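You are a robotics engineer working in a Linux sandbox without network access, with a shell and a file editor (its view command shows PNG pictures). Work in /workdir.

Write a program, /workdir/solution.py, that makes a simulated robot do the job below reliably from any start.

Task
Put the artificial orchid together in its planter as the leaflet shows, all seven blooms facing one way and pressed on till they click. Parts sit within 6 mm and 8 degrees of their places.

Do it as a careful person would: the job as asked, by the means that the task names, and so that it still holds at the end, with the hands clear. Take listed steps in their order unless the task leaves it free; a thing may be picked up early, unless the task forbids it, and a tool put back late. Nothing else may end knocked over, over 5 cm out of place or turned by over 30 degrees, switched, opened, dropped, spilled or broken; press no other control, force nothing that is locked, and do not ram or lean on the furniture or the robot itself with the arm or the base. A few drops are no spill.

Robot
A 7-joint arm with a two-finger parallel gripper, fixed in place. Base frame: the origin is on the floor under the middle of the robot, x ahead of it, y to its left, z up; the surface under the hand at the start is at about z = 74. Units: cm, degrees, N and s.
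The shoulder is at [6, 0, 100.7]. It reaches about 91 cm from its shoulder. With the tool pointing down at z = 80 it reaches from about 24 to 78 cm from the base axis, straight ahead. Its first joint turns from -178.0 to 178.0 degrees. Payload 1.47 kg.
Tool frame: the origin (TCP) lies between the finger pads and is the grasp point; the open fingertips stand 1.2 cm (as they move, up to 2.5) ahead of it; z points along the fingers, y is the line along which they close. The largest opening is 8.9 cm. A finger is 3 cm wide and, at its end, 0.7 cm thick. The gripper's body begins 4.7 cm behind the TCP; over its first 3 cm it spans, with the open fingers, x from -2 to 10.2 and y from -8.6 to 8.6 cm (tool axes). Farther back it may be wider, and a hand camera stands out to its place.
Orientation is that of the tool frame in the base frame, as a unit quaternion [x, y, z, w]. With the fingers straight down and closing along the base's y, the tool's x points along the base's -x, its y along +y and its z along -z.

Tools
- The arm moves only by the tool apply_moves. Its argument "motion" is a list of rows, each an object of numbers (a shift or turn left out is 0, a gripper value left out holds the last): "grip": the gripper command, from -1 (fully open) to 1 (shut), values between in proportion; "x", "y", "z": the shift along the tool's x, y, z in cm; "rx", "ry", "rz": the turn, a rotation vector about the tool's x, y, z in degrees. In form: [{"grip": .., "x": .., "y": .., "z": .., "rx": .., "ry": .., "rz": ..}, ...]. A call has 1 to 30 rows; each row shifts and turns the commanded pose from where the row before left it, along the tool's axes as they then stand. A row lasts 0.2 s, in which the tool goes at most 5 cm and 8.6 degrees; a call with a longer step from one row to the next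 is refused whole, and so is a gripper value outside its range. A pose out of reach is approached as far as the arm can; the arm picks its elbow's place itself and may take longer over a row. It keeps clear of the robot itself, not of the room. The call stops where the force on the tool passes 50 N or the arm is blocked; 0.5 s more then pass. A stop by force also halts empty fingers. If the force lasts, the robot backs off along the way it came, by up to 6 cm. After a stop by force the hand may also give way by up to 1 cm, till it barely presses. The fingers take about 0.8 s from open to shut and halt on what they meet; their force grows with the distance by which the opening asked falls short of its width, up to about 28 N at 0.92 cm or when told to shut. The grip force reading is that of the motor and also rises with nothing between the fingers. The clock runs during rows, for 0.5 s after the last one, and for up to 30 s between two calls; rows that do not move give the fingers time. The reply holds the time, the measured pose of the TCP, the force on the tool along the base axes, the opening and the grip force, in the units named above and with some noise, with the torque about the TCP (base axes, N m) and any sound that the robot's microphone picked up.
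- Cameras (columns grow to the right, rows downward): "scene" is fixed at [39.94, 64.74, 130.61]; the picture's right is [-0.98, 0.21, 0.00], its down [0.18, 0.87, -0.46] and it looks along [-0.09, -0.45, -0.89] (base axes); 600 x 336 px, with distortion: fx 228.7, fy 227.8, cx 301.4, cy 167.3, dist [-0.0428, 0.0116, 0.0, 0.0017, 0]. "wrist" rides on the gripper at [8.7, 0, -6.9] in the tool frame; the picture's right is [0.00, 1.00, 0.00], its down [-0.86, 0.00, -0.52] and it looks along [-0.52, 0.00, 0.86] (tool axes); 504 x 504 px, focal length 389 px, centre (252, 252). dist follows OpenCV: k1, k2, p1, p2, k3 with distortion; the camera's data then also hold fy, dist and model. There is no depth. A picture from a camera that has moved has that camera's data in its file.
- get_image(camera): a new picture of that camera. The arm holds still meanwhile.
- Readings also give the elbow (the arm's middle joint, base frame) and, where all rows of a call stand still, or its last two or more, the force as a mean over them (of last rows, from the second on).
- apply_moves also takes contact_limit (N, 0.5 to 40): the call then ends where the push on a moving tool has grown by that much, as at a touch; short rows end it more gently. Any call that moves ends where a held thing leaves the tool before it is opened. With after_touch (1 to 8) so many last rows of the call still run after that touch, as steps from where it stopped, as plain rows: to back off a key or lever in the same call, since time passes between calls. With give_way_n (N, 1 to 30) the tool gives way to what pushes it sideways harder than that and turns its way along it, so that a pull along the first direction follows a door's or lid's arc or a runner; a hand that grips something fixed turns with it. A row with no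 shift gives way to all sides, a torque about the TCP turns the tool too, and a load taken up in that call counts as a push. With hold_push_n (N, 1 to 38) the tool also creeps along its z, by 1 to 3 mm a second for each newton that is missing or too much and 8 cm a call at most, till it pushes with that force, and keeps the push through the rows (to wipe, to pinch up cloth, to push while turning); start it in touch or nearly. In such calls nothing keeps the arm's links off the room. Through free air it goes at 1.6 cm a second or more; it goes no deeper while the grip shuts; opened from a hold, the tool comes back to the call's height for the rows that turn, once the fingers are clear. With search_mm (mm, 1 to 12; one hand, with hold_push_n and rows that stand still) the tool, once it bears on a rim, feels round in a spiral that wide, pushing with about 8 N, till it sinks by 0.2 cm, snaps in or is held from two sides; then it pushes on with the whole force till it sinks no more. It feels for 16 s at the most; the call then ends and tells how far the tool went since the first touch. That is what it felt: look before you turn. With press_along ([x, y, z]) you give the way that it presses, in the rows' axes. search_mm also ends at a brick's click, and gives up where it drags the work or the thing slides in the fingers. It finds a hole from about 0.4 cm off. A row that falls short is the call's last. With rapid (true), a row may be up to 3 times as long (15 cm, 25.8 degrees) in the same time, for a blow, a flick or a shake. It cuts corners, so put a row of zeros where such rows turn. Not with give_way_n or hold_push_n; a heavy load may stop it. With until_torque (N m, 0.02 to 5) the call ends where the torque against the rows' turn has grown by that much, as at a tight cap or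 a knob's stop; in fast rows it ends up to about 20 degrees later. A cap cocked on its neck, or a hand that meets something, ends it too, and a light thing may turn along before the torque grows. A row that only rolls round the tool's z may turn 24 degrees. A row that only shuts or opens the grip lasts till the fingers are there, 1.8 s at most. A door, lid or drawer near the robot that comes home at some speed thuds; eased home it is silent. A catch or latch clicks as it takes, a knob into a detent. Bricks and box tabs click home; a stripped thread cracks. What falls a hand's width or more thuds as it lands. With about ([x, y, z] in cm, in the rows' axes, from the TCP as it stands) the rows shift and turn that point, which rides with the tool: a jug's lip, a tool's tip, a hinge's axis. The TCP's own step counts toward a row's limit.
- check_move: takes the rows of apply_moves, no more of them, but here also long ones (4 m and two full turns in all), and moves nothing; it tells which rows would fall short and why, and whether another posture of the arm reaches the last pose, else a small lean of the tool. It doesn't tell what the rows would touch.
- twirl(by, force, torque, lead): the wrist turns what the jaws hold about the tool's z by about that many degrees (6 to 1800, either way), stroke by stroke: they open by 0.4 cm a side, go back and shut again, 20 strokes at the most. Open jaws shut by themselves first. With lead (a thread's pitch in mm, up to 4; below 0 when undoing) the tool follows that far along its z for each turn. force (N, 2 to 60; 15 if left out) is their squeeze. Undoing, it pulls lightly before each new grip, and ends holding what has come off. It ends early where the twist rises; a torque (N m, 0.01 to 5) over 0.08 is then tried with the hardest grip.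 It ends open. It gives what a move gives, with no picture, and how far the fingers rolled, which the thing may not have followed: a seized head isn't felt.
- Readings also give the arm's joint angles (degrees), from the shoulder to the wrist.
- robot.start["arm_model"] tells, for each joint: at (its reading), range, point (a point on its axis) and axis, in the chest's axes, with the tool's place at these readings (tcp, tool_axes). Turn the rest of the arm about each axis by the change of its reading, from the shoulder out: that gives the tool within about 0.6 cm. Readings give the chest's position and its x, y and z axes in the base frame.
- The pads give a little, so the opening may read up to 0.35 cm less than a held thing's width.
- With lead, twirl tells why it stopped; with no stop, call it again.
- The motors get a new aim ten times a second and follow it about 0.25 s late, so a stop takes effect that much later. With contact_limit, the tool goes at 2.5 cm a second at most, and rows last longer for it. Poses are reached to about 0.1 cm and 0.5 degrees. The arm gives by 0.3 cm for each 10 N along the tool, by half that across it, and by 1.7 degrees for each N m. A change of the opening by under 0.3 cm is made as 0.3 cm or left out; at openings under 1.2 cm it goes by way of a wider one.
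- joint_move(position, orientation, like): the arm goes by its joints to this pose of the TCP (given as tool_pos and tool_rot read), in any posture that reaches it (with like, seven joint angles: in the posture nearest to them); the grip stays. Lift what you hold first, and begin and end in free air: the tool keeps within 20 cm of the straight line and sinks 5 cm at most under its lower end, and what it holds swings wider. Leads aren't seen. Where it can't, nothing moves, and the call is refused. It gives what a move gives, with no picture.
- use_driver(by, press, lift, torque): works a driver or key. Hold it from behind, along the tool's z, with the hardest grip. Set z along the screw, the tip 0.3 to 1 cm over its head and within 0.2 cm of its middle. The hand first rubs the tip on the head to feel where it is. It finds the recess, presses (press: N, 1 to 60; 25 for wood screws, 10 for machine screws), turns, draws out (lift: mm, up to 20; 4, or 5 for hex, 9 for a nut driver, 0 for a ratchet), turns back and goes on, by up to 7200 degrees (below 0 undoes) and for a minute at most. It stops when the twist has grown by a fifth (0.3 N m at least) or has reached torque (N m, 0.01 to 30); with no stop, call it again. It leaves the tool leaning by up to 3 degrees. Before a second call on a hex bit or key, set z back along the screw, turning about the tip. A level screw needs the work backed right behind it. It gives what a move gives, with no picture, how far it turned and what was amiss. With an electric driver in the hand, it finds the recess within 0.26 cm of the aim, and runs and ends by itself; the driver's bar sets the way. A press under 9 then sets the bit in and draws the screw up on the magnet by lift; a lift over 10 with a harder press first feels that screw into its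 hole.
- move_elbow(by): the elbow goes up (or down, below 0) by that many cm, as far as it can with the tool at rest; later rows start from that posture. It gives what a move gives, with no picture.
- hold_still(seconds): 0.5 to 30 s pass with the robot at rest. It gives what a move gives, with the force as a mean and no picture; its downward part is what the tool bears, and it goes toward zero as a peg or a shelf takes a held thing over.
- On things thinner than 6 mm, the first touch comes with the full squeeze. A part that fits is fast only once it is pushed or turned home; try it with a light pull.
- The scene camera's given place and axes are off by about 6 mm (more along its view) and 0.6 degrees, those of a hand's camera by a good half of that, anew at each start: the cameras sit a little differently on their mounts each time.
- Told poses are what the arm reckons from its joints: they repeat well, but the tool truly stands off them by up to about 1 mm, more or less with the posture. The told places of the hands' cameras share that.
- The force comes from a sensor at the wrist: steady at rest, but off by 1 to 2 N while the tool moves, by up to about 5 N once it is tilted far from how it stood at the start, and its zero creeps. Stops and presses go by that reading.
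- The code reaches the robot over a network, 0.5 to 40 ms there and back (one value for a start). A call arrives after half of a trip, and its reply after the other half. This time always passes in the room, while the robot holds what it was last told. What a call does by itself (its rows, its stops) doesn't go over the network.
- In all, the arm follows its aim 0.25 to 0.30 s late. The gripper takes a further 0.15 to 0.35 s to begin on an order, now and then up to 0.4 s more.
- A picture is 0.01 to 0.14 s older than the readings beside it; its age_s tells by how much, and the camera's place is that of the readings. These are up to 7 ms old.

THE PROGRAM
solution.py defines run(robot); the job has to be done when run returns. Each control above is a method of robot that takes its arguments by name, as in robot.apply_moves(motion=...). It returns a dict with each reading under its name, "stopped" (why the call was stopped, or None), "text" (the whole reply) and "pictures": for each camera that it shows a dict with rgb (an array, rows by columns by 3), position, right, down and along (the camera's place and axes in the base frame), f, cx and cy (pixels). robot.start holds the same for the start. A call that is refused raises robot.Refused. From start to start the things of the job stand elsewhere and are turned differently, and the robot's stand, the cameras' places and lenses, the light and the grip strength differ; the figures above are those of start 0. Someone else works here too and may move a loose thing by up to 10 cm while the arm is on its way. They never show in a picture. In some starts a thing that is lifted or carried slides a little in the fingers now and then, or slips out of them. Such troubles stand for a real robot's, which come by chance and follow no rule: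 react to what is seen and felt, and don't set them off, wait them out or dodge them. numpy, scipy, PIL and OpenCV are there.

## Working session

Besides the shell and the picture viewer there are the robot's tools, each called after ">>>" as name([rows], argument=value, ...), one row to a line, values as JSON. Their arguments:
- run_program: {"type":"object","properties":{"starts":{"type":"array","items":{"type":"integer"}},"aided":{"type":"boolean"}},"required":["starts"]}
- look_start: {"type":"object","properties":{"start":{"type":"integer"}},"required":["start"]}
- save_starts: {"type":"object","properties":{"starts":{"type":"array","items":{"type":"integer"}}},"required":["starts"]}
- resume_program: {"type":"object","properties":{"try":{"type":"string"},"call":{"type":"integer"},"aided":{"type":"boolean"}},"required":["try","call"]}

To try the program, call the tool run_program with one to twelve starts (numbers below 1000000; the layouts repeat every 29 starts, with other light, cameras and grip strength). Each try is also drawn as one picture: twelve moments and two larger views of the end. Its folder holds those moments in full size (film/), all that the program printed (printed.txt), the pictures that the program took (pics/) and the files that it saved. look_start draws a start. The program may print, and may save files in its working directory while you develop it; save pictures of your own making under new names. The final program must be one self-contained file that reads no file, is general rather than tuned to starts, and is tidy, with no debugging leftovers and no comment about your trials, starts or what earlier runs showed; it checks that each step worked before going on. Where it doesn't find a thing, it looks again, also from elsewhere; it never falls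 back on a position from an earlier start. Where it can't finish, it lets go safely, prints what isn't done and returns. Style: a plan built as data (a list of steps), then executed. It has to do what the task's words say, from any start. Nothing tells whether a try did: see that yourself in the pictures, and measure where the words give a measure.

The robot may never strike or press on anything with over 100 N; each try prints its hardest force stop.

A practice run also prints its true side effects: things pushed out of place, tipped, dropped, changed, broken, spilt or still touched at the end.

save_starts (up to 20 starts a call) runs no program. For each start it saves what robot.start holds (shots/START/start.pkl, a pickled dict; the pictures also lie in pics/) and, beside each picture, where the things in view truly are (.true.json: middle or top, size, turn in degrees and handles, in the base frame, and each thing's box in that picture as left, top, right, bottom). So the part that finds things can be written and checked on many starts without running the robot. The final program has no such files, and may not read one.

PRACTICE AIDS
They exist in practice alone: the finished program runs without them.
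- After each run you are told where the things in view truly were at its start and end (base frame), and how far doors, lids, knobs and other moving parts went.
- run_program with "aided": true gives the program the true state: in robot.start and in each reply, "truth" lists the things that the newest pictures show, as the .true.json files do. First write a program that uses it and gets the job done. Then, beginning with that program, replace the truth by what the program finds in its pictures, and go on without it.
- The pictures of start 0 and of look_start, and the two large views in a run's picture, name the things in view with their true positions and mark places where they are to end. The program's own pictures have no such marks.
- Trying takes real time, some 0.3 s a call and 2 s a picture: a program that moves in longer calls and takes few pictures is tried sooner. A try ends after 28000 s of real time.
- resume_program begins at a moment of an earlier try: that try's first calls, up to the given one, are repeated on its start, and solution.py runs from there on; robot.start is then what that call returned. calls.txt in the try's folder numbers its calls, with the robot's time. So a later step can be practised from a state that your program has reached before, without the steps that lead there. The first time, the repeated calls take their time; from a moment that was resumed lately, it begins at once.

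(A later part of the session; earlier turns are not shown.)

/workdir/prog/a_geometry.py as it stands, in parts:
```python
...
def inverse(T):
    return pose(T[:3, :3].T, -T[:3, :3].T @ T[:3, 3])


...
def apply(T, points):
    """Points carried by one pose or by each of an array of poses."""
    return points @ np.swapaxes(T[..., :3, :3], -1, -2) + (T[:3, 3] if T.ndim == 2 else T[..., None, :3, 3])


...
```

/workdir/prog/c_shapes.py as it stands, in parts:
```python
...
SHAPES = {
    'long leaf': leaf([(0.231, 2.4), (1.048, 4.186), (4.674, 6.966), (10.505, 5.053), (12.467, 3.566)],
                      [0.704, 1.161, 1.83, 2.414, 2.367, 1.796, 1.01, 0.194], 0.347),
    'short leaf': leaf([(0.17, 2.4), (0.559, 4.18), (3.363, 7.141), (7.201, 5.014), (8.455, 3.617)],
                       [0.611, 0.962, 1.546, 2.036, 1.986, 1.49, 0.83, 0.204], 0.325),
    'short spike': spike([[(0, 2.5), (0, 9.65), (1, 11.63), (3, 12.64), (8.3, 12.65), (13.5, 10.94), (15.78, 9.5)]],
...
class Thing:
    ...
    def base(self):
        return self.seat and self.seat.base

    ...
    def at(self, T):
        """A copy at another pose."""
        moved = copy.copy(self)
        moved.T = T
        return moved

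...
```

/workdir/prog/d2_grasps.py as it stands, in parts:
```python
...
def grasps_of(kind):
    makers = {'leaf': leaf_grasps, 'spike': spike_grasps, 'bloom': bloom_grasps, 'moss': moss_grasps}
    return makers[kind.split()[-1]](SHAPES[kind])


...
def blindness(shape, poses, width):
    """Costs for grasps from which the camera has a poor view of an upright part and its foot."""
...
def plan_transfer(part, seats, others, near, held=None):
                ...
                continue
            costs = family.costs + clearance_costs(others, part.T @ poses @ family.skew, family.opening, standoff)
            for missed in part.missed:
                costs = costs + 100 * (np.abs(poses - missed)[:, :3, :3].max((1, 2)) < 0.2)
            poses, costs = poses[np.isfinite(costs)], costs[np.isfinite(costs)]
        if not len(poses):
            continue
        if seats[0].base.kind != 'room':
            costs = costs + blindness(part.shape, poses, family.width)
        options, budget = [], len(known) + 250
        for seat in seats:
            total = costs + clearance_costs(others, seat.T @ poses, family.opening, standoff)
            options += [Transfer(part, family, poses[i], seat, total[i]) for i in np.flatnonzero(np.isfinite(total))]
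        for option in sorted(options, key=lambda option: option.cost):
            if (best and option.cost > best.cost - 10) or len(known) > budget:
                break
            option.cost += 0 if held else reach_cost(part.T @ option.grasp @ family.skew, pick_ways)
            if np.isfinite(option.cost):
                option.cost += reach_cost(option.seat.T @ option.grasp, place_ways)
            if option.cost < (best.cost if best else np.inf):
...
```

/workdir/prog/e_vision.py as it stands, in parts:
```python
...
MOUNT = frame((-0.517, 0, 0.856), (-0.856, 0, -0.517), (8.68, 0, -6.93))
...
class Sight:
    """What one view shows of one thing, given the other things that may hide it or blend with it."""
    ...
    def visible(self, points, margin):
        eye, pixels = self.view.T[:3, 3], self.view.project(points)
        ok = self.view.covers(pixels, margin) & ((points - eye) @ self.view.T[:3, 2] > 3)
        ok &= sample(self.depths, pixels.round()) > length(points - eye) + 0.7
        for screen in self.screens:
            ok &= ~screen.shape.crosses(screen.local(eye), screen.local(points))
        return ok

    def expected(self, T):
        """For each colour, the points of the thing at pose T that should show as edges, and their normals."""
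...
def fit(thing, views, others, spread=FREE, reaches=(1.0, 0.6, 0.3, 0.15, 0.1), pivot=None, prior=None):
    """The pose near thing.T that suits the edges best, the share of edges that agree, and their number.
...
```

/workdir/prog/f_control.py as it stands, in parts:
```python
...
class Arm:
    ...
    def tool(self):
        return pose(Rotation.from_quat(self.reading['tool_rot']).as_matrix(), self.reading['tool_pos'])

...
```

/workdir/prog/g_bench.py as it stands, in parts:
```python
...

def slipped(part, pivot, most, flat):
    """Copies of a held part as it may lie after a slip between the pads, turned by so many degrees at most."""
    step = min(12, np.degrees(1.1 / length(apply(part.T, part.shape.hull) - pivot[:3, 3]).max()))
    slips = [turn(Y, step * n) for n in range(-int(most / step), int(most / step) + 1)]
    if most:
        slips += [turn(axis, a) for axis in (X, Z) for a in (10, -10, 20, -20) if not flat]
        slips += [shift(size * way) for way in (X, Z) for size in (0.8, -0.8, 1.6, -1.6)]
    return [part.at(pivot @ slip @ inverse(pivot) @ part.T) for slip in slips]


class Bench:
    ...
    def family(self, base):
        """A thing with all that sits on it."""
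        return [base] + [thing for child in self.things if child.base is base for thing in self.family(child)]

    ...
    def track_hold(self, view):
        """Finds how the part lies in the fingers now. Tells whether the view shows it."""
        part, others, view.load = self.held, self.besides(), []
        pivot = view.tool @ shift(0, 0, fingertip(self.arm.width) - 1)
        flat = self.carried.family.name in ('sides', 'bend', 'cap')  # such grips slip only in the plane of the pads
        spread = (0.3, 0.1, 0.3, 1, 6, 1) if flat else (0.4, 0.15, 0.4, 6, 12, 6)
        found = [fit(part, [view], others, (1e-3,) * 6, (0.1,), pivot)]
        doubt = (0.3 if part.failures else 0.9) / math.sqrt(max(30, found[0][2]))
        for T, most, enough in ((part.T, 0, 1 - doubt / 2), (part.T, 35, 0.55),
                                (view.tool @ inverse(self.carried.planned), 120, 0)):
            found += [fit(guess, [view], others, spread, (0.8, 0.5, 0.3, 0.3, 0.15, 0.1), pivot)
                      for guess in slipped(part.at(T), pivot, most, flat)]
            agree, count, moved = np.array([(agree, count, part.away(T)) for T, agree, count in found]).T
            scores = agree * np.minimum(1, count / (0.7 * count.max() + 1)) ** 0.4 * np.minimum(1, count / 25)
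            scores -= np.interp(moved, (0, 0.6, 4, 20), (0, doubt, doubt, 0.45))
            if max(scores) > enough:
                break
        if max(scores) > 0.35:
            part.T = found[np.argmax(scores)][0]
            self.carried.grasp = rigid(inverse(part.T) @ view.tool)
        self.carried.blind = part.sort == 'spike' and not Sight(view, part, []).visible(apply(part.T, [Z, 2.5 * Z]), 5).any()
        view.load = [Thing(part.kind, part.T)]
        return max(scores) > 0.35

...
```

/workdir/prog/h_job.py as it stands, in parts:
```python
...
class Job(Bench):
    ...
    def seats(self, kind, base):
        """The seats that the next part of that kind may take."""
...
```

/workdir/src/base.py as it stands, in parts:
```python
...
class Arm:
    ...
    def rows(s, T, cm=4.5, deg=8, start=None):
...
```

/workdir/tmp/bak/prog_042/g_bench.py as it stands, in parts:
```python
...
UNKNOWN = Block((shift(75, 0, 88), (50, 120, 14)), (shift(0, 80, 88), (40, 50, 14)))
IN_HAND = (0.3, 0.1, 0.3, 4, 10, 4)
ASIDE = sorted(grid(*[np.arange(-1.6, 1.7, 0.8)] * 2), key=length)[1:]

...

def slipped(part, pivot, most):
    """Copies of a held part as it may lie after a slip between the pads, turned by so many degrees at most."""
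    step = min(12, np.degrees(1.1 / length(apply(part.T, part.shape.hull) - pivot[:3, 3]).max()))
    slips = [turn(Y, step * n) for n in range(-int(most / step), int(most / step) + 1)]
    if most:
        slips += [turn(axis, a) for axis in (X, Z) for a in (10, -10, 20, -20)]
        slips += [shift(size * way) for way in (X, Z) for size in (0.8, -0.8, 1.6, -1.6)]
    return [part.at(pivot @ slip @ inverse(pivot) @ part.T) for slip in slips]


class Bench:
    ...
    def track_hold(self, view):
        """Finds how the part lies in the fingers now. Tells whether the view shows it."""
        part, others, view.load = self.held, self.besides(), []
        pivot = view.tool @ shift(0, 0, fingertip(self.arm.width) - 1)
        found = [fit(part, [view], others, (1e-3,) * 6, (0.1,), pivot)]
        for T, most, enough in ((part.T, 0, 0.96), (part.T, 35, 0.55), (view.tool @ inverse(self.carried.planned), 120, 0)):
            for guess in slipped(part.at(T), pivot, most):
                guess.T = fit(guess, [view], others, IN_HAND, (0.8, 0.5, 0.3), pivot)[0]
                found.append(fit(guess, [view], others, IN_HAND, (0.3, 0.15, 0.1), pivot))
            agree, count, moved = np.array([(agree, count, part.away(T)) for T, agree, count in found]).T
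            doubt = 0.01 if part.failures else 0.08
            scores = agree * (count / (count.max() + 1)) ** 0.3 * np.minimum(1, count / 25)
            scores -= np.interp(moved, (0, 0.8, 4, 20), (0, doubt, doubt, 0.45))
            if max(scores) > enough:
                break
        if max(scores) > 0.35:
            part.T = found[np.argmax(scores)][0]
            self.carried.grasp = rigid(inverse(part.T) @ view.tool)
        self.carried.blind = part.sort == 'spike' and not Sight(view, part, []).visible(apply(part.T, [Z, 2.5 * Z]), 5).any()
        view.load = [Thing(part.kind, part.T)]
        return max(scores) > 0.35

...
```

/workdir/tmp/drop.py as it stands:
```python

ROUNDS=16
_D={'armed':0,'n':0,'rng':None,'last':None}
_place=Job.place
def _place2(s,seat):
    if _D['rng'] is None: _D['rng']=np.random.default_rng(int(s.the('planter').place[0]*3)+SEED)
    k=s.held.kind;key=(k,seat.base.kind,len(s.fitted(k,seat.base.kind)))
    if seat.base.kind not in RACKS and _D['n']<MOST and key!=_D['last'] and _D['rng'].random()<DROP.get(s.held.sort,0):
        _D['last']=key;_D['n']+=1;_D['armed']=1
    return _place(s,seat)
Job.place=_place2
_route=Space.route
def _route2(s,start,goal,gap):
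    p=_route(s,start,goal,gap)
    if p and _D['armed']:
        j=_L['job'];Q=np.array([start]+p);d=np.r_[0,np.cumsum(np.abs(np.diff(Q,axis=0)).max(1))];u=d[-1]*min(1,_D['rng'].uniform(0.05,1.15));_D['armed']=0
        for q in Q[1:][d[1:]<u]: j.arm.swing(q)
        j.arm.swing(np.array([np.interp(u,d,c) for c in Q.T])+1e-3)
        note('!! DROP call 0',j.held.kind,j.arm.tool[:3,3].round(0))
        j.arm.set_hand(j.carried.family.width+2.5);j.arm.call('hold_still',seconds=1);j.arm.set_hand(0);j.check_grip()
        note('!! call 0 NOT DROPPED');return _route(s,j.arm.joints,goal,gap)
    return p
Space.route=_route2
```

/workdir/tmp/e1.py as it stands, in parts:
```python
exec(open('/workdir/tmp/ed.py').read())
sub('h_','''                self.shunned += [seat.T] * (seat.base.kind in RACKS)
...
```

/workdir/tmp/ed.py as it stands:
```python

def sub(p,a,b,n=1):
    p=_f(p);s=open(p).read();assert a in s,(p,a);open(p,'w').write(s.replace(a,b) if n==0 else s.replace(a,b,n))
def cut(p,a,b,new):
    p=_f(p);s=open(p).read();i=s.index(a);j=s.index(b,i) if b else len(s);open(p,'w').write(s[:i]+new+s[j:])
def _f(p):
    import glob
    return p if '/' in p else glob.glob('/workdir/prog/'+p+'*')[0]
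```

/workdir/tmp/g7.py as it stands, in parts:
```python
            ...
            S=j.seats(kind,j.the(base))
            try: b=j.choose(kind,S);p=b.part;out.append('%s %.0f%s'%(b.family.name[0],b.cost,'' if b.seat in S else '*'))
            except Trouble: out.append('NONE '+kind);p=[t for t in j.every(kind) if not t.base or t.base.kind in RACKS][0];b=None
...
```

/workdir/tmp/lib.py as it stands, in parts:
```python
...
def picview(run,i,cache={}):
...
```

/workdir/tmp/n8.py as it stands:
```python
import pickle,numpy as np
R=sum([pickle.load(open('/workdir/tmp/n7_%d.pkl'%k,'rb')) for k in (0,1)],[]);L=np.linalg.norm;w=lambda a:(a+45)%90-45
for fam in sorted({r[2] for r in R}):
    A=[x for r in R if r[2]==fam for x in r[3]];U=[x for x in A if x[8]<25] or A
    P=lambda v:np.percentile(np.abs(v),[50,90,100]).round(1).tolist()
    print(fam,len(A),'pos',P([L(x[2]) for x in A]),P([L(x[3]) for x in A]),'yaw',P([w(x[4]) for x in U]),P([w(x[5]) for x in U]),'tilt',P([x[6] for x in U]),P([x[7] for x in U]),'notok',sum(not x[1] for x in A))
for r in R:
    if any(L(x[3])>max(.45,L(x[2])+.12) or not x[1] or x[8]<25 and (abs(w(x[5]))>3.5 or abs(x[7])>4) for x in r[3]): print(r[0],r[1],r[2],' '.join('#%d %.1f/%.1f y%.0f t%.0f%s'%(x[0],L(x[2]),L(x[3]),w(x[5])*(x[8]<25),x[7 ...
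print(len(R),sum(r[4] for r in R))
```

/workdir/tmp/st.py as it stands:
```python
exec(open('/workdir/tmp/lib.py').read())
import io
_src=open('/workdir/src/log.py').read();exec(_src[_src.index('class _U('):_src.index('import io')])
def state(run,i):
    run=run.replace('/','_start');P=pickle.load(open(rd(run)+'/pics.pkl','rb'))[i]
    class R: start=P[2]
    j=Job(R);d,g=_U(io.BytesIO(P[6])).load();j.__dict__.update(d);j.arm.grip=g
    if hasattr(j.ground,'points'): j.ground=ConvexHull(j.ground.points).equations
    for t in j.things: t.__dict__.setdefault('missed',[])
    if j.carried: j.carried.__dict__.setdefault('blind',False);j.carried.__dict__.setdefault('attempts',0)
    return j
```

```bash
cd /workdir && cat > tmp/n10.py <<'E'
exec(open('/workdir/tmp/st.py').read())
F=grasps_of('bloom')[0];sh=SHAPES['bloom'];B=blindness(sh,F.poses,F.width)
v,_=picview('041_start48',100);rows={}
for G,c,b in zip(F.poses,F.costs,B):
    t=Thing('bloom',v.tool@inverse(G));s=Sight(v,t,[]);n=[]
    for col,p,nr in s.expected(t.T): n.append((col,int(s.visible(apply(t.T,p),5).sum()) if len(p) else 0))
    key=(round(np.degrees(np.arctan2(G[0,2],-G[2,2]))),int(G[1,1]))
    rows.setdefault(key,[]).append((round(c+b),round(c),round(b),dict(n)['pink'],dict(n)['green']))
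for k in sorted(rows): print(k,len(rows[k]),sorted(rows[k])[:2],'most pink',max(rows[k],key=lambda r:r[3]))
E
python tmp/n10.py
```

```text
(0, 0) 12 [(10, 10, 0, 90, 0), (13, 13, 0, 91, 0)] most pink (15, 15, 0, 94, 0)
(15, 0) 10 [(22, 22, 0, 81, 11), (25, 25, 0, 82, 11)] most pink (25, 25, 0, 82, 11)
(30, 0) 6 [(36, 36, 0, 73, 16), (38, 38, 0, 74, 18)] most pink (38, 38, 0, 74, 18)
(45, 0) 6 [(47, 47, 0, 59, 24), (49, 49, 0, 59, 26)] most pink (49, 49, 0, 59, 26)
(60, 0) 10 [(54, 54, 0, 51, 23), (55, 55, 0, 51, 23)] most pink (55, 55, 0, 53, 25)
(75, 0) 28 [(53, 53, 0, 52, 23), (54, 54, 0, 56, 23)] most pink (236, 68, 168, 77, 29)
(90, 0) 44 [(54, 54, 0, 55, 21), (55, 55, 0, 51, 22)] most pink (285, 69, 216, 66, 30)
```

```bash
cd /workdir && sed -i 's/int(G\[1,1\])/round(G[1,1])/' tmp/n10.py && python tmp/n10.py
```

```text
(0, -1) 6 [(10, 10, 0, 90, 0), (13, 13, 0, 91, 0)] most pink (15, 15, 0, 94, 0)
(0, 1) 6 [(38, 10, 28, 14, 21), (41, 13, 28, 14, 22)] most pink (48, 20, 28, 14, 24)
(15, -1) 5 [(22, 22, 0, 81, 11), (25, 25, 0, 82, 11)] most pink (25, 25, 0, 82, 11)
(15, 1) 5 [(67, 22, 45, 15, 21), (71, 29, 42, 16, 24)] most pink (71, 29, 42, 16, 24)
(30, -1) 3 [(36, 36, 0, 73, 16), (38, 38, 0, 74, 18)] most pink (38, 38, 0, 74, 18)
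(30, 1) 3 [(122, 36, 87, 20, 19), (122, 38, 84, 20, 21)] most pink (122, 38, 84, 20, 21)
(45, -1) 3 [(47, 47, 0, 59, 24), (49, 49, 0, 59, 26)] most pink (49, 49, 0, 59, 26)
(45, 1) 3 [(173, 47, 126, 27, 19), (177, 53, 124, 25, 19)] most pink (179, 49, 130, 30, 19)
(60, -1) 5 [(54, 54, 0, 51, 23), (55, 55, 0, 51, 23)] most pink (55, 55, 0, 53, 25)
(60, 1) 5 [(197, 58, 138, 39, 21), (223, 55, 169, 37, 21)] most pink (197, 58, 138, 39, 21)
(75, -1) 14 [(53, 53, 0, 52, 23), (54, 54, 0, 56, 23)] most pink (59, 59, 0, 59, 25)
(75, 1) 14 [(234, 53, 181, 53, 20), (236, 58, 178, 60, 20)] most pink (236, 68, 168, 77, 29)
(90, -1) 22 [(54, 54, 0, 55, 21), (55, 55, 0, 51, 22)] most pink (64, 64, 0, 63, 24)
(90, 1) 22 [(281, 62, 219, 65, 28), (282, 58, 224, 58, 23)] most pink (285, 69, 216, 66, 30)
```

```bash
cd /workdir && cat > /tmp/e.py <<'E'
exec(open('/workdir/tmp/ed.py').read())
cut('g_',"        flat = self.carried.family.name in","        found = [fit(part","")
sub('g_',"""            found += [fit(guess, [view], others, spread, (0.8, 0.5, 0.3, 0.3, 0.15, 0.1), pivot)
                      for guess in slipped(part.at(T), pivot, most, flat)]
""","""            for guess in slipped(part.at(T), pivot, most):
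                guess.T = fit(guess, [view], others, IN_HAND, (0.8, 0.5, 0.3), pivot)[0]
                found.append(fit(guess, [view], others, IN_HAND, (0.3, 0.15, 0.1), pivot))
""")
sub('g_',"def slipped(part, pivot, most, flat):","def slipped(part, pivot, most):")
sub('g_',"for a in (10, -10, 20, -20) if not flat]","for a in (10, -10, 20, -20) if part.kind != 'bloom']")
sub('g_',"ASIDE = ","IN_HAND = (0.3, 0.1, 0.3, 4, 10, 4)\nASIDE = ")
sub('d2',"""            costs = costs + blindness(part.shape, poses, family.width)
""","""            costs = costs + blindness(part.shape, poses, family.width)
        if seats[0].base.sort == 'spike':
            costs = costs + 250 * ((poses @ MOUNT)[:, 0, 3] < 0)  # the way a bloom faces hardly shows from behind
""")
E
python /tmp/e.py; sed -i "s/out.append('%s %.0f%s'%(b.family.name\[0\],b.cost,'' if b.seat in S else '\*'))/out.append('%s %.0f%s%s'%(b.family.name[0],b.cost,'' if b.seat in S else '*','BACK'*bool(kind=='bloom' and (b.grasp@MOUNT)[0,3]<0)))/" tmp/g7.py; (python tmp/n7.py 0 2 & python tmp/n7.py 1 2; wait); python tmp/n8.py
```

```text
bend 65 pos [0.2, 1.9, 2.0] [0.3, 1.9, 2.5] yaw [0.4, 1.2, 1.9] [0.4, 1.3, 1.9] tilt [0.6, 1.8, 4.5] [0.4, 1.7, 4.7] notok 0
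cap 97 pos [0.2, 0.5, 0.8] [0.2, 0.4, 0.6] yaw [0.7, 4.0, 21.0] [0.4, 2.4, 7.5] tilt [0.8, 4.4, 12.1] [0.7, 2.7, 12.8] notok 0
collar 4 pos [0.2, 1.6, 2.2] [0.2, 0.8, 1.0] yaw [1.3, 11.6, 15.9] [0.9, 9.6, 13.3] tilt [0.4, 0.6, 0.6] [0.4, 2.6, 3.6] notok 0
edges 59 pos [0.2, 0.2, 0.2] [0.2, 0.2, 0.2] yaw [0.3, 0.5, 0.7] [0.3, 0.5, 0.6] tilt [0.2, 0.9, 1.0] [0.3, 0.7, 1.0] notok 0
faces 178 pos [0.1, 0.2, 0.5] [0.1, 0.3, 0.6] yaw [0.6, 1.4, 3.8] [0.7, 2.1, 4.6] tilt [0.6, 1.4, 2.7] [0.6, 1.1, 2.9] notok 0
petals 30 pos [0.3, 0.4, 0.5] [0.3, 0.4, 0.5] yaw [0.2, 0.4, 0.7] [0.2, 0.5, 0.9] tilt [0.6, 1.8, 2.3] [0.5, 1.8, 1.9] notok 0
sides 36 pos [0.1, 0.1, 0.1] [0.1, 0.1, 0.1] yaw [0.3, 0.4, 0.5] [0.3, 0.4, 0.5] tilt [0.2, 0.3, 0.4] [0.2, 0.4, 0.4] notok 0
stem 48 pos [0.3, 2.8, 3.1] [0.3, 0.4, 0.5] yaw [0.3, 1.0, 4.0] [0.3, 0.6, 1.3] tilt [0.7, 11.2, 15.5] [0.5, 0.8, 1.4] notok 0
039_start42 long leaf faces #28 0.2/0.2 y0 t0 #29 0.3/0.3 y-2 t-1 #30 0.4/0.4 y-2 t-0 #31 0.3/0.3 y-2 t-1 #32 0.3/0.3 y-2 t-1 #33 0.5/0.6 y-5 t-0
039_start45 bloom cap #121 0.4/0.4 y2 t0 #122 0.3/0.3 y4 t-2 #123 0.3/0.3 y4 t-4 #124 0.3/0.3 y4 t-4
041_start48 bloom cap #100 0.2/0.2 y1 t-1 #101 0.1/0.1 y1 t-1 #102 0.3/0.2 y1 t-1 #103 0.5/0.2 y1 t-1 #104 0.4/0.2 y2 t0 #105 0.8/0.3 y1 t6 #106 0.6/0.3 y-1 t5 #107 0.5/0.3 y-0 t11 #108 0.5/0.3 y0 t13
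042_start55 short spike bend #62 0.2/0.5 y-0 t-2 #63 0.2/0.5 y1 t-1 #64 0.1/0.4 y1 t-0 #65 0.1/0.4 y1 t-0 #66 0.1/0.2 y1 t2
039_start36 bloom cap #105 0.3/0.3 y3 t3 #106 0.3/0.3 y6 t-1 #107 0.3/0.3 y7 t-5 #108 0.3/0.2 y7 t-5
039_start42 short spike bend #65 0.5/0.7 y-2 t-1 #66 0.3/0.7 y-2 t-0 #67 0.3/0.6 y-2 t-0 #68 0.3/0.6 y-2 t-0 #69 0.2/0.2 y1 t1
039_start47 tall spike bend #104 1.9/2.4 y-0 t-0 #105 2.0/2.5 y-1 t3 #106 2.0/2.5 y-1 t3 #107 1.9/2.4 y-1 t3 #108 2.0/2.5 y-1 t2 #109 1.9/1.9 y-1 t0 #110 1.9/1.9 y-1 t0 #111 1.9/1.9 y-1 t0 #112 1.9/1.9 y-0 t0
041_start50 bloom cap #121 0.3/0.2 y-1 t0 #122 0.4/0.2 y-7 t0 #123 0.4/0.2 y-7 t-0 #124 0.5/0.2 y-8 t0
042_start53 short spike bend #105 0.1/0.1 y0 t0 #106 0.1/0.1 y-0 t-1 #107 0.2/0.3 y0 t-0 #108 0.2/0.3 y0 t-0 #109 0.3/0.1 y0 t-1 #110 0.1/0.1 y0 t1 #111 0.4/0.0 y0 t0 #112 1.1/0.2 y-0 t0 #122 0.7/0.6 y0 t5
109 524.670539855957
```

```bash
cd /workdir && (python tmp/g7.py $(seq 29 43) > /tmp/o1 &  python tmp/g7.py $(seq 44 57) > /tmp/o2; wait); cat /tmp/o1 /tmp/o2 | sed 's/([0-9]*s)//g'
```

```text
29 l faces0 235|l faces-36 371*|s faces0 127|s faces0 233*|s 124|c 59|c 27|c 28|s 206|c 56|c 130|c 51|c 81
30 l edges0 88|l edges0 123|s edges0 25|s faces0 190|s 227|c 72|c 29|c 28|s 255*|c 47|c 76|c 41|c 41
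31 l faces0 170|l edges0 181|s faces0 125|s faces0 205*|s 115|c 81|c 37|c 42|s 213|c 54|c 121|c 81|c 113
32 l edges0 58|l faces0 219*|s faces20 195|s faces-20 289*|s 179|c 60|c 41|c 42|s 229|c 74|c 124|c 131|c 197
33 l faces0 175|l edges0 303|s faces0 139|s faces0 420*|s 79|c 61|c 53|c 27|b 26|c 25|c 126|c 52|c 75
34 l edges0 18|l collar0 575 REST lean 40/75|s edges0 11|s collar0 428 REST lean 39/60|s 165|c 42|c 38|c 26|b 26|c 65|c 105|c 105|c 128
35 l edges0 19|l faces0 214|s faces0 226|s faces0 256|b 79|c 50|c 32|c 30|b 18|c 30|c 63|c 32|c 29
36 l edges0 23|l faces0 286*|s faces0 128|s collar0 461 REST lean 37/72|s 185|c 47|c 29|c 28|b 34|c 27|c 61|c 35|c 48
37 l faces0 187|l faces0 411 REST lean 8/7|s faces0 139|s faces0 207*|s 221|c 60|c 28|c 31|b 87|c 27|c 61|c 30|c 37
38 l faces0 142|l faces-20 251|s faces0 126|s faces0 200*|s 130|c 50|c 32|c 34|s 209|c 34|c 77|c 51|c 66
39 l faces0 109|l faces0 302*|s faces0 198|s faces-20 441*|s 179|c 60|c 29|c 30|b 135|c 27|c 63|c 37|c 46
40 l edges0 42|l faces0 355*|s faces0 122|s faces0 210*|s 224*|c 53|c 29|c 29|b 31|c 27|c 61|c 30|c 30
41 l faces0 136|l faces0 154|s edges0 13|s faces0 257|s 190|c 48|c 32|c 41|b 23|c 45|c 98|c 74|c 229
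42 l edges0 16|l faces0 232*|s faces0 131|s collar0 362 REST lean 57/44|s 100|c 101|c 75|c 91|b 8|c 57|c 65|c 36|c 33
43 l edges0 65|l faces20 341*|s faces0 136|s faces0 391 REST lean 24/23|s 127|c 64|c 46|c 40|s 197|c 65|c 101|c 119|c 138
44 l edges0 20|l faces0 132|s faces0 123|s faces0 440|s 109|c 64|c 25|c 24|b 12|c 24|c 55|c 26|c 34
45 l faces0 136|l faces0 226*|s faces0 125|s faces20 229|s 130|c 66|c 54|c 50|b 8|c 53|c 73|c 52|c 47
46 l faces0 116|l faces0 161|s faces0 142|s faces0 175*|s 124|c 57|c 41|c 41|b 14|c 23|c 56|c 25|c 23
47 l faces0 115|l faces0 272*|s faces0 150|s faces0 278|s 144|c 85|c 69|c 89|b 114|c 51|c 95|c 46|c 66
48 l edges0 16|l faces-20 293*|s edges0 16|s faces0 197|s 214|c 66|c 77|c 93|b 140|c 88|c 111|c 104|c 119
49 l edges0 68|l faces-20 325|s faces0 150|s faces0 166*|s 185|c 68|c 34|c 44|s 246|c 49|c 83|c 72|c 117
50 l faces0 144|l faces0 228*|s faces0 165|s faces0 346*|s 112|c 42|c 61|c 39|b 85|c 86|c 70|c 89|c 72
51 l faces0 133|l faces0 175|s faces0 137|s faces0 170*|s 171|c 492*BACK|c 25|c 72|b 46|c 31|c 75|c 68|p 167*BACK
52 l faces0 143|l faces0 253|s faces0 125|s faces0 141|s 158|c 74|c 38|c 38|b 42|c 55|c 69|c 40|c 154
53 l faces0 143|l faces0 176|s faces0 136|s faces0 173*|s 87|c 86|c 25|c 50|b 12|c 40|c 56|c 27|c 23
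54 l edges0 17|l faces20 278|s faces0 126|s faces0 238|s 85|c 51|c 30|c 33|b 9|c 33|c 72|c 40|c 42
55 l edges0 57|l faces0 117|s faces0 121|s faces20 239*|s 88|c 78|c 60|c 25|b 9|c 23|c 73|c 26|c 41
56 l faces0 109|l faces0 207|s faces0 170|s faces0 190*|s 243|c 62|c 35|c 51|s 228|c 48|c 87|c 74|c 103
57 l edges0 63|l faces36 442*|s edges0 21|s faces0 160|s 127|c 80|c 26|c 27|b 175|c 43|c 105|c 32|c 32
```

```bash
cd /workdir && ls && wc -l prog/*.py src/log.py && cat mk.sh mkd.sh && cat tmp/ed.py
```

```text
mk.sh
mkd.sh
pics
prog
runs
shots
solution.py
src
start0
tmp
   133 prog/a_geometry.py
   141 prog/b_arm.py
   282 prog/c_shapes.py
   143 prog/d1_planning.py
   220 prog/d2_grasps.py
   487 prog/e_vision.py
    66 prog/f_control.py
   301 prog/g_bench.py
   441 prog/h_job.py
   126 src/log.py
  2340 total
cd /workdir; cat prog/*.py src/log.py > solution.py; python -c "import ast;ast.parse(open('solution.py').read())"
(cat prog/*.py src/log.py; echo "$1"; cat tmp/drop.py) > solution.py

def sub(p,a,b,n=1):
    p=_f(p);s=open(p).read();assert a in s,(p,a);open(p,'w').write(s.replace(a,b) if n==0 else s.replace(a,b,n))
def cut(p,a,b,new):
    p=_f(p);s=open(p).read();i=s.index(a);j=s.index(b,i) if b else len(s);open(p,'w').write(s[:i]+new+s[j:])
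def _f(p):
    import glob
    return p if '/' in p else glob.glob('/workdir/prog/'+p+'*')[0]
```

```bash
cd /workdir && cat prog/h*.py
```

```text
# ---------------------------------------------------------------- the job
JOINTS = {  # how deep a part goes in, the push that means a touch, and the offsets from which its seat is sighted
    'moss': (2.57, 6, [(0, 7, 5), (0, 0, 5), (0, 0, 3.3)]),
    'leaf': (PEG, 2, [(0, 0, 4.5), (0, 0, 8), (0, 0, 2.6)]),
    'spike': (PEG, 2, [(0, 0, 4.5), (0, 0, 8), (0, 0, 2.6)]),
    'bloom': (PIN_TOP - PIN_FOOT, 2, [(0, 0, 3), (0, 0, 7), (0, 0, 1.25)]),
}
REST_HEIGHT = 1.3
FACING = {'short spike': 90, 'tall spike': -90}


def overreach(moss, socket):
    """By how much the pins would be out of easy reach with the short spike in that socket of the moss."""
    pins = np.concatenate([apply(moss @ SOCKETS['spike'][i], SHAPES[kind].seats)
                           for kind, i in (('short spike', socket), ('tall spike', 1 - socket))]) - SHOULDER
    return np.maximum(0, np.hypot(length(pins[:, :2]) - 7.6, pins[:, 2] + 29.5) - 61.4).sum()


def overhang(moss, bloom):
    """By how much the finished orchid would stand in the way of a hand over that bloom."""
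    x, y, _ = apply(inverse(moss), bloom.place)
    return max(0, 11 - math.hypot(max(0, abs(x) - 17), y))


def best_sides(part):
    """Groups of directions in a part, the best first, that may point up as it is laid on the table."""
    if part.sort == 'leaf':
        return [[resting_up(part.shape, side) for side in (Y, -Y)]]
    if part.sort == 'bloom':
        return [[X, -X]]
    return [[cos(tilt) * side + sin(tilt) * Z for side in (Y, -Y)] for tilt in (0, 25, 45) if part.sort == 'spike']


class Job(Bench):
    """The steps of the assembly. Each one checks its outcome and raises Trouble if that is not as it should be."""

    def vacant(self, seats):
        return [seat for seat in seats if all(length(thing.place - seat.T[:3, 3]) > 1.2
                                              for thing in self.things if thing.base is seat.base)]

    def seats(self, kind, base):
        """The seats that the next part of that kind may take."""
        if kind == 'moss':
            return self.vacant([Seat(base, upright(0, 0, MOSS_HEIGHT, yaw)) for yaw in (0, 180)])
        if kind == 'bloom':
            pins = sorted(base.shape.seats, key=lambda pin: pin[2])
            return self.vacant([Seat(base, upright(*pin, FACING[base.kind])) for pin in pins])[:1]
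        if kind == 'short spike':
            costs = [overreach(base.T, socket) for socket in (0, 1)]
            return [Seat(base, T) for T, cost in zip(SOCKETS['spike'], costs) if cost < min(costs) + 1]
        return self.vacant([Seat(base, T) for T in SOCKETS.get(kind, SOCKETS['spike'])])

    def stands(self, part):
        """The places in the racks where a part can wait to be gripped anew."""
        seats = [Seat(rack, local @ turn(Z, yaw)) for rack in self.things if rack.kind in RACKS
                 for local in {T.tobytes(): T for kind, T in RACKS[rack.kind]
                               if (kind == 'bloom') == (part.kind == 'bloom')}.values()
                 for yaw in (0, 90, 180, 270) if part.kind != 'moss']
        return [seat for seat in seats if all(apart(seat.T, T)[0] > 2 or apart(seat.T, T)[1] > 20 for T in self.shunned)
                and lift_room(part.at(seat.T), self.besides(part, seat.base)) > 0.8]

    def rests(self, part, ups):
        """Roomy places on the table where a part can be laid with one of those directions of its own up."""
        spots = np.array([polar(radius, azimuth, 0) for radius, azimuth in grid(range(44, 69, 3), range(-60, 100, 3))])
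        points, room, seats = thin_out(part.shape.skin, 1.5), self.the('room'), []
        others, column = self.besides(part, room), np.outer(TABLE + np.array([11, 18, 25]), Z)
        merits = ball_room(others, spots[:, None] + column, np.full(3, 9)) - 0.1 * np.abs(length(spots) - 53)
        merits += 0.5 * np.minimum(self.inland(spots), 10)
        for up, yaw in itertools.product(ups, range(0, 360, 45)):
            T = turn(Z, yaw) @ inverse(frame(up, np.roll(up, 1) + 0.1, part.shape.middle))
            T[2, 3] += TABLE + REST_HEIGHT - apply(T, part.shape.hull)[:, 2].min()
            lying = spots[:, None] + apply(T, points)
            on_table = np.flatnonzero((self.inland(lying).min(1) > 0) & (self.inland(spots) > 5))
            gaps = ball_room(others, lying[on_table], np.zeros(len(points)))
            if gaps.max(initial=0) > 1.5:
                best = on_table[np.argmax(np.where(gaps > 1.5, gaps + 0.7 * merits[on_table], -99))]
                seats.append(Seat(room, shift(spots[best]) @ T))
        return seats

    # ---- planning
    def plan(self, part, seats):
        return plan_transfer(part, seats, self.besides(part), self.arm.joints, self.carried)

    def plan_over(self, part, stops, onward, penalty):
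        """A transfer to one of the stops from which the part can go on to a seat in the onward lists, if any."""
        for _ in range(6):
            first = self.plan(part, stops)
            if not first:
                return None
            there = Thing(part.kind, raised(first.seat.T, -REST_HEIGHT * (first.seat.base.kind == 'room')))
            second = cheapest(plan_transfer(there, seats, self.besides(part), self.arm.joints) for seats in onward)
            if second or not onward:
                first.cost += penalty + (second.cost if second else 0)
                return first
            stops.remove(first.seat)
        return None

    def plan_over_rack(self, part, seats):
        return self.plan_over(part, self.stands(part), [seats], 30)

    def plan_over_table(self, part, seats):
        """A transfer that lays a part where it is easier to take: with a better side up, or else as it lies now."""
        checks = [seats, self.stands(part)] if part.kind == 'bloom' else []
        for ups, onward in [(ups, checks) for ups in best_sides(part)] + [([part.T[2, :3]], [])]:
            transfer = self.plan_over(part, self.rests(part, ups), onward, 250)
            if transfer:
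                return transfer
        return None

    def delay(self, part):
        """A cost that puts off a part that gave trouble, and brings forward a bloom that will be hard to get at."""
        if part.kind != 'bloom':
            return 40 * part.failures
        return 40 * part.failures - 25 * overhang(self.the('moss').T, part) - (0 if part.seat else 900)

    def choose(self, kind, seats):
        """The next transfer that brings a part of that kind nearer to one of the seats."""
        parts = [self.held] if self.held else [part for part in self.every(kind) if not part.base or part.base.kind in RACKS]
        if not parts:
            raise Trouble(f'no {kind} is to be seen')
        for part in parts:
            if not (part.seat or part.examined or self.held):
                self.examine(part)
        best, setbacks = None, self.carried.attempts // 2 if self.held else 0
        plans = [(self.plan, 80), (self.plan_over_rack, 300), (self.plan_over_table, 450)]
        for rank, (plan, good_enough) in enumerate(plans):
            for part in sorted(parts, key=lambda part: (self.delay(part), length(part.place - SHOULDER))):
                transfer = plan(part, seats) if not best or best.cost > good_enough else None
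                if transfer:
                    transfer.cost += self.delay(part) - min(map(self.delay, parts)) + 600 * max(0, setbacks - rank)
                    best = cheapest([best, transfer])
        if not best:
            raise Trouble(f'the hand has no way to put a {kind} in its place')
        return best

    # ---- handling
    def take(self, transfer):
        """Shuts the fingers on the part where it stands."""
        part, family, standoff = transfer.part, transfer.family, STANDOFF[transfer.part.sort]
        part.failures += 1
        self.arm.set_hand(family.opening)
        start, ways = pick_ways(part.T @ transfer.grasp @ family.skew, standoff)
        if not self.go([start], ways):
            raise Trouble(f'the arm cannot get to the {part.kind}')
        view, part.examined = self.picture(), False
        if part.base and part.base.kind in RACKS:
            self.track(part.base, [view])
        if self.track(part, [view]) is False:
            raise Trouble(f'the {part.kind} is not where it was')
        tool = part.T @ transfer.grasp @ family.skew
        part.missed.append(transfer.grasp)
        self.move(backed(tool, 0.8 * standoff), step=1, rest=0)
        if self.move(tool, step=0.5, contact_limit=4) and apart(self.arm.tool, tool)[0] > 0.4:
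            self.move(backed(tool, standoff), step=1)
            raise Trouble(f'the fingers met something beside the {part.kind}')
        self.arm.set_hand(0)
        if not max(0.15, family.width - 0.6) < self.arm.width < family.width + 0.6:
            self.arm.set_hand(family.opening)
            self.move(backed(tool, standoff), step=1)
            raise Trouble(f'the fingers did not close on the {part.kind}')
        x, _, z, _, lean, _ = offset(tool, self.arm.tool)
        transfer.grasp = transfer.grasp @ nudge([x, 0, z, 0, lean, 0])
        part.failures, part.missed = 0, []

    def pick(self, transfer):
        self.take(transfer)
        self.carried, transfer.part.seat = transfer, None
        self.move(raised(self.arm.tool, STANDOFF[transfer.part.sort]), step=1)
        self.track_hold(self.picture())

    def tool_for(self, seat, *shifted):
        """The tool pose that has the held part so far off its seat."""
        return seat.T @ shift(*shifted) @ self.carried.grasp

    def headroom(self, seat, low, high):
        """The greatest height, from low to high, to which the held part can be raised over its seat."""
        heights = np.arange(low, high + 0.1, 0.5)
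        room = self.space(self.besides(seat.base)).tool_room([self.tool_for(seat, 0, 0, height) for height in heights])
        return heights[np.logical_and.accumulate(room > min(1, room[0]) - 0.1)][-1]

    def sight(self, seat, offsets):
        """Follows the held part and its base in pictures taken with the part at each of the offsets."""
        views, known = [], False
        for away in offsets:
            if self.carried.blind and away[2] < STANDOFF['spike']:
                self.gauge(seat)
            before = self.arm.tool
            if self.move(self.tool_for(seat, *away), step=1, contact_limit=5):
                self.move(before, step=1)
                raise Trouble(f'the {self.held.kind} met something on its way')
            views.append(self.picture())
            known |= self.track_hold(views[-1])
            if self.track(seat.base, views) is False:
                raise Trouble(f'the {seat.base.kind} is not where it was')
        if not known:
            raise Trouble(f'the pictures do not show how the {self.held.kind} lies in the hand')

    def gauge(self, seat):
        """Finds by a touch beside its socket how far down the held spike reaches."""
        self.move(self.tool_for(seat, 1.4, 0, PEG + 3), step=1, contact_limit=5)
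        if self.move(self.tool_for(seat, 1.4, 0, PEG - 3), step=0.3, contact_limit=2):
            self.carried.grasp = shift(0, 0, offset(seat.T, self.held.T)[2] - PEG) @ self.carried.grasp
        self.move(self.tool_for(seat, 1.4, 0, PEG + 0.6), step=0.5)

    def place(self, seat):
        """Brings the held part over its seat, sets it in and lets go."""
        part, standoff = self.held, STANDOFF[self.held.sort] + 2 * self.carried.blind
        depth, touch, offsets = JOINTS[part.sort]
        ways = place_ways(self.tool_for(seat, 0, 0, 0), standoff)[1]
        x, y, z = np.add(offsets[0], 2 * self.carried.blind * Z)
        self.carried.attempts += 1
        if not self.go([self.tool_for(seat, x, side * y, z) for side in ((1, -1) if y else (1,))], ways):
            raise Trouble(f'the arm cannot bring the {part.kind} to its place')
        high, low = self.headroom(seat, standoff, offsets[1][2]), offsets[2][2]
        self.sight(seat, [offset(seat.T, part.T)[:3], (0, 0, high), (0, 0, low)])
        for _ in range(4):
            clicks = self.arm.clicks
            self.move(self.tool_for(seat, 0, 0, low - 0.1), step=0.3)
            self.move(self.tool_for(seat, 0, 0, -0.1), step=0.3, contact_limit=touch)
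            if offset(seat.T, part.T)[2] > depth - 0.35:
                self.feel_for_hole(touch)
            if offset(seat.T, part.T)[2] < depth - 0.35:
                if self.click_on(seat, clicks) if seat.base.sort == 'spike' else self.push_home(seat, depth):
                    return self.release(seat)
            part.failures += 1
            self.move(raised(self.arm.tool, standoff - offset(seat.T, part.T)[2]), step=0.7)
            self.sight(seat, [(0, 0, high), (0, 0, low)])
        self.move(self.tool_for(seat, 0, 0, high), step=1)
        raise Trouble(f'the {part.kind} does not go into its place')

    def lay_down(self, seat):
        """Lowers the held part to the table as far as the fingers allow, and lets go."""
        part, tool = self.held, self.tool_for(seat, 0, 0, 0)
        start, ways = place_ways(tool, STANDOFF[part.sort])
        if not self.go([start], ways):
            raise Trouble(f'the arm cannot lay the {part.kind} down')
        drop = min(REST_HEIGHT, hand_room(self.besides(), tool[None], self.carried.family.opening)[0] - 0.25)
        self.move(raised(tool, -drop), step=0.5, contact_limit=3)
        part.T = raised(part.T, TABLE - apply(part.T, part.shape.hull)[:, 2].min())
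        self.let_go()

    def let_go(self):
        transfer, self.carried = self.carried, None
        self.arm.set_hand(transfer.family.opening)
        self.move(backed(self.arm.tool, STANDOFF[transfer.part.sort]), step=1)

    def feel_for_hole(self, push):
        self.arm.call('apply_moves', motion=[{'grip': self.arm.grip}] * 3, hold_push_n=push,
                      search_mm=8 if self.carried.blind else 3, press_along=(-self.arm.tool[2, :3]).tolist())
        self.check_grip()

    def push_home(self, seat, depth):
        """Tells whether the part could be pushed to the bottom of its seat."""
        part = self.held
        self.track_hold(self.picture())
        miss = offset(seat.T, part.T)
        if 0.25 < miss[2] < depth - 0.35 and length(miss[:2]) < 0.7:
            self.move(raised(self.arm.tool, -miss[2] - 0.1), step=0.2, contact_limit=8)
            self.track_hold(self.picture())
            miss = offset(seat.T, part.T)
        return miss[2] < 0.6 and length(miss[:2]) < 0.7

    def press(self, clicks, limit):
        """Presses down bit by bit till there is a new click, or the push is at its limit or has ceased to grow."""
        zero, pushes = self.arm.force[2], [-9, -9, -9, 0]
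        while self.arm.clicks == clicks and pushes[-4] + 1 < pushes[-1] < limit:
            self.move(raised(self.arm.tool, -0.2), rest=2)
            pushes.append(self.arm.force[2] - zero)
        for _ in range(4):
            if self.arm.force[2] - zero > 2.5:
                self.move(raised(self.arm.tool, (self.arm.force[2] - zero) / 18), rest=2)

    def click_on(self, seat, clicks):
        """Presses a bloom on, by the grip or else with the fingertips on its cap. Tells whether it clicked."""
        self.press(clicks, 22)
        if self.arm.clicks == clicks:
            view = self.picture()
            if self.track_hold(view) and self.track(seat.base, [view]) and apart(seat.T, self.held.T)[0] < 0.5:
                self.press_cap(seat, clicks)
        return self.arm.clicks > clicks

    def press_cap(self, seat, clicks):
        """Lets go of a bloom on its pin and presses its cap with the fingertips. Grips it again if that fails."""
        transfer, tool = self.carried, seat.T @ self.carried.planned
        tools = np.array([raised(tool, height) for height in np.arange(1, 5, 0.25)])
        above = tools[np.argmax(hand_room([self.held.at(seat.T)], tools, 0.9) > 0.1)]
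        self.arm.set_hand(transfer.family.opening)
        self.move(raised(above, 0.6), step=0.5)
        self.arm.set_hand(0.9)
        self.move(raised(above, -0.8), step=0.3, contact_limit=2)
        self.press(clicks, 28)
        self.move(raised(above, 0.6), step=0.5)
        if self.arm.clicks == clicks:
            self.arm.set_hand(transfer.family.opening)
            self.move(tool, step=0.3, contact_limit=3)
            self.arm.set_hand(0)
            transfer.grasp = rigid(inverse(seat.T) @ self.arm.tool)

    def seated(self, part, views):
        """Tells whether the part sits as it should, as far as the views show."""
        part.T = part.seat.T
        return self.track(part, views, (0.9, 0.5, 0.3, 0.15, 0.1), 0.35) is not False and part.sits_true

    def release(self, seat):
        part = self.held
        self.let_go()
        part.seat, part.failures, views = seat, 0, [self.picture()]
        if not self.seated(part, views) and not self.seated(part, self.look(part.middle, unlike=views)):
            part.failures += 1
            raise Trouble(f'the {part.kind} does not sit in its place')

    # ---- steps
    def fitted(self, kind, base):
        return [part for part in self.every(kind) if part.base and part.base.kind == base]

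    def fit_parts(self, kind, base, count):
        """Fits parts of a kind to the base till it has so many."""
        for _ in range(4 * count):
            if len(self.fitted(kind, base)) >= count:
                return
            seats = self.seats(kind, self.the(base))
            if not self.held:
                self.pick(self.choose(kind, seats))
            seat = self.choose(kind, seats).seat
            if seat.base.kind == 'room':
                self.lay_down(seat)
            else:
                self.shunned.append(seat.T)
                self.place(seat)
                self.shunned.pop()
        raise Trouble(f'no grip brings the {kind} to its place')

    def strain(self, moss):
        """How hard it would be to fit the blooms with the moss at that pose."""
        crowding = sorted(overhang(moss, bloom) for bloom in self.every('bloom'))
        crowding[-2:] = [max(0.3 * amount, amount - 1.5) for amount in crowding[-2:]]
        return min(overreach(moss, 0), overreach(moss, 1)) + sum(crowding)

    def make_room(self):
        """Slides the planter, by its moss, if the pins would be out of reach or the blooms hard to get at."""
        moss, planter = self.the('moss'), self.the('planter')
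        for _ in range(3):
            if self.held or self.strain(moss.T) < 1.5 or len(self.family(moss)) > 5:
                return
            transfer = plan_transfer(moss, [Seat(moss, np.eye(4))], self.besides(moss), self.arm.joints)
            goal = self.better_place(transfer, self.family(planter)) if transfer else None
            if goal is None:
                return
            self.take(transfer)
            self.move(goal @ transfer.grasp, step=0.6)
            self.relocate(moss, self.arm.tool @ inverse(transfer.grasp))
            self.arm.set_hand(transfer.family.opening)
            self.move(backed(self.arm.tool, STANDOFF['moss']), step=1)
            if not self.track(moss, [self.picture()]):
                raise Trouble('the planter did not follow the hand')

    def better_place(self, transfer, movers):
        """A pose of the moss that strains the arm less, and to which planter and hand have a free way, or None."""
        def cost(goal):
            distance, twist = apart(moss.T, goal)
            return 6 * self.strain(goal) + distance + 0.2 * twist

        def room(poses, points):
            return ball_room(others, apply(poses, points), np.zeros(len(points))).min()
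        moss, others = transfer.part, self.besides(self.the('room'), *movers)
        body = thin_out(np.concatenate([moss.local(apply(thing.T, thing.shape.skin)) for thing in movers]), 1.0)
        leaves = thin_out(np.concatenate([apply(T, SHAPES[kind].skin) for kind in ('long leaf', 'short leaf')
                                          for T in SOCKETS[kind]]), 1.0)
        goals = [shift(x, y, 0) @ moss.T @ turn(Z, yaw * math.hypot(x, y))
                 for x, y, yaw in grid(range(-24, 25, 2), range(-24, 25, 2), (0, -1, 1))]
        for goal in sorted(goals, key=cost):
            if cost(goal) > cost(moss.T) - 3:
                return None
            way = np.array(between(moss.T, goal, 8))
            if (room(way, body) > 1.2 and room(way[-1:], np.r_[body, leaves]) > 2 and self.inland(goal[:3, 3]) > 0
                    and hand_room(others, way @ transfer.grasp, transfer.family.opening).min() > 1.2):
                return goal
        return None

    def inspect(self):
        """Looks the orchid over from all round."""
        moss = self.the('moss')
        views = self.look(moss.place + 10 * Z, 3, 32)
        for part in self.family(moss):
            if self.track(part, views, enough=0.4) is False or not part.sits_true:
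                part.failures += 1
                raise Trouble(f'a {part.kind} does not sit in its place')

    def give_up(self):
        """Puts what the hand holds in a rack or on the table, and tells what is not done."""
        with contextlib.suppress(Trouble, self.arm.robot.Refused):
            transfer = self.held and self.plan(self.held, self.stands(self.held))
            if transfer:
                self.place(transfer.seat)
        with contextlib.suppress(Trouble, self.arm.robot.Refused):
            transfer = self.held and self.plan_over_table(self.held, [])
            if transfer:
                self.lay_down(transfer.seat)
        with contextlib.suppress(Trouble, self.arm.robot.Refused):
            if self.held:
                self.move(raised(self.arm.tool, TABLE - self.arm.tool[2, 3]), step=1, contact_limit=3)
                self.let_go()
        self.arm.move(raised(self.arm.tool, 8), step=1, contact_limit=5)
        for step, *arguments in PLAN:
            if step is Job.fit_parts and len(self.fitted(*arguments[:2])) < arguments[2]:
                kind, base, count = arguments
                print(f'Not done: the {base} has {len(self.fitted(kind, base))} of {count} of the part "{kind}".')
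        print('The orchid has not passed its last check.')


PLAN = [
    (Job.survey,),
    (Job.fit_parts, 'moss', 'planter', 1),
    (Job.make_room,),
    (Job.fit_parts, 'long leaf', 'moss', 2),
    (Job.fit_parts, 'short leaf', 'moss', 2),
    (Job.make_room,),
    (Job.fit_parts, 'short spike', 'moss', 1),
    (Job.fit_parts, 'bloom', 'short spike', 3),
    (Job.fit_parts, 'tall spike', 'moss', 1),
    (Job.fit_parts, 'bloom', 'tall spike', 4),
    (Job.inspect,),
]
ROUNDS = 6


def run(robot):
    """Goes through the plan, and after any trouble through it again; steps that are done do nothing."""
    job = Job(robot)
    for _ in range(ROUNDS):
        try:
            for step, *arguments in PLAN:
                step(job, *arguments)
        except (Trouble, robot.Refused) as trouble:
            print(f'Looking again: {trouble}.')
        else:
            print('The orchid is put together.')
            return
    job.give_up()
```

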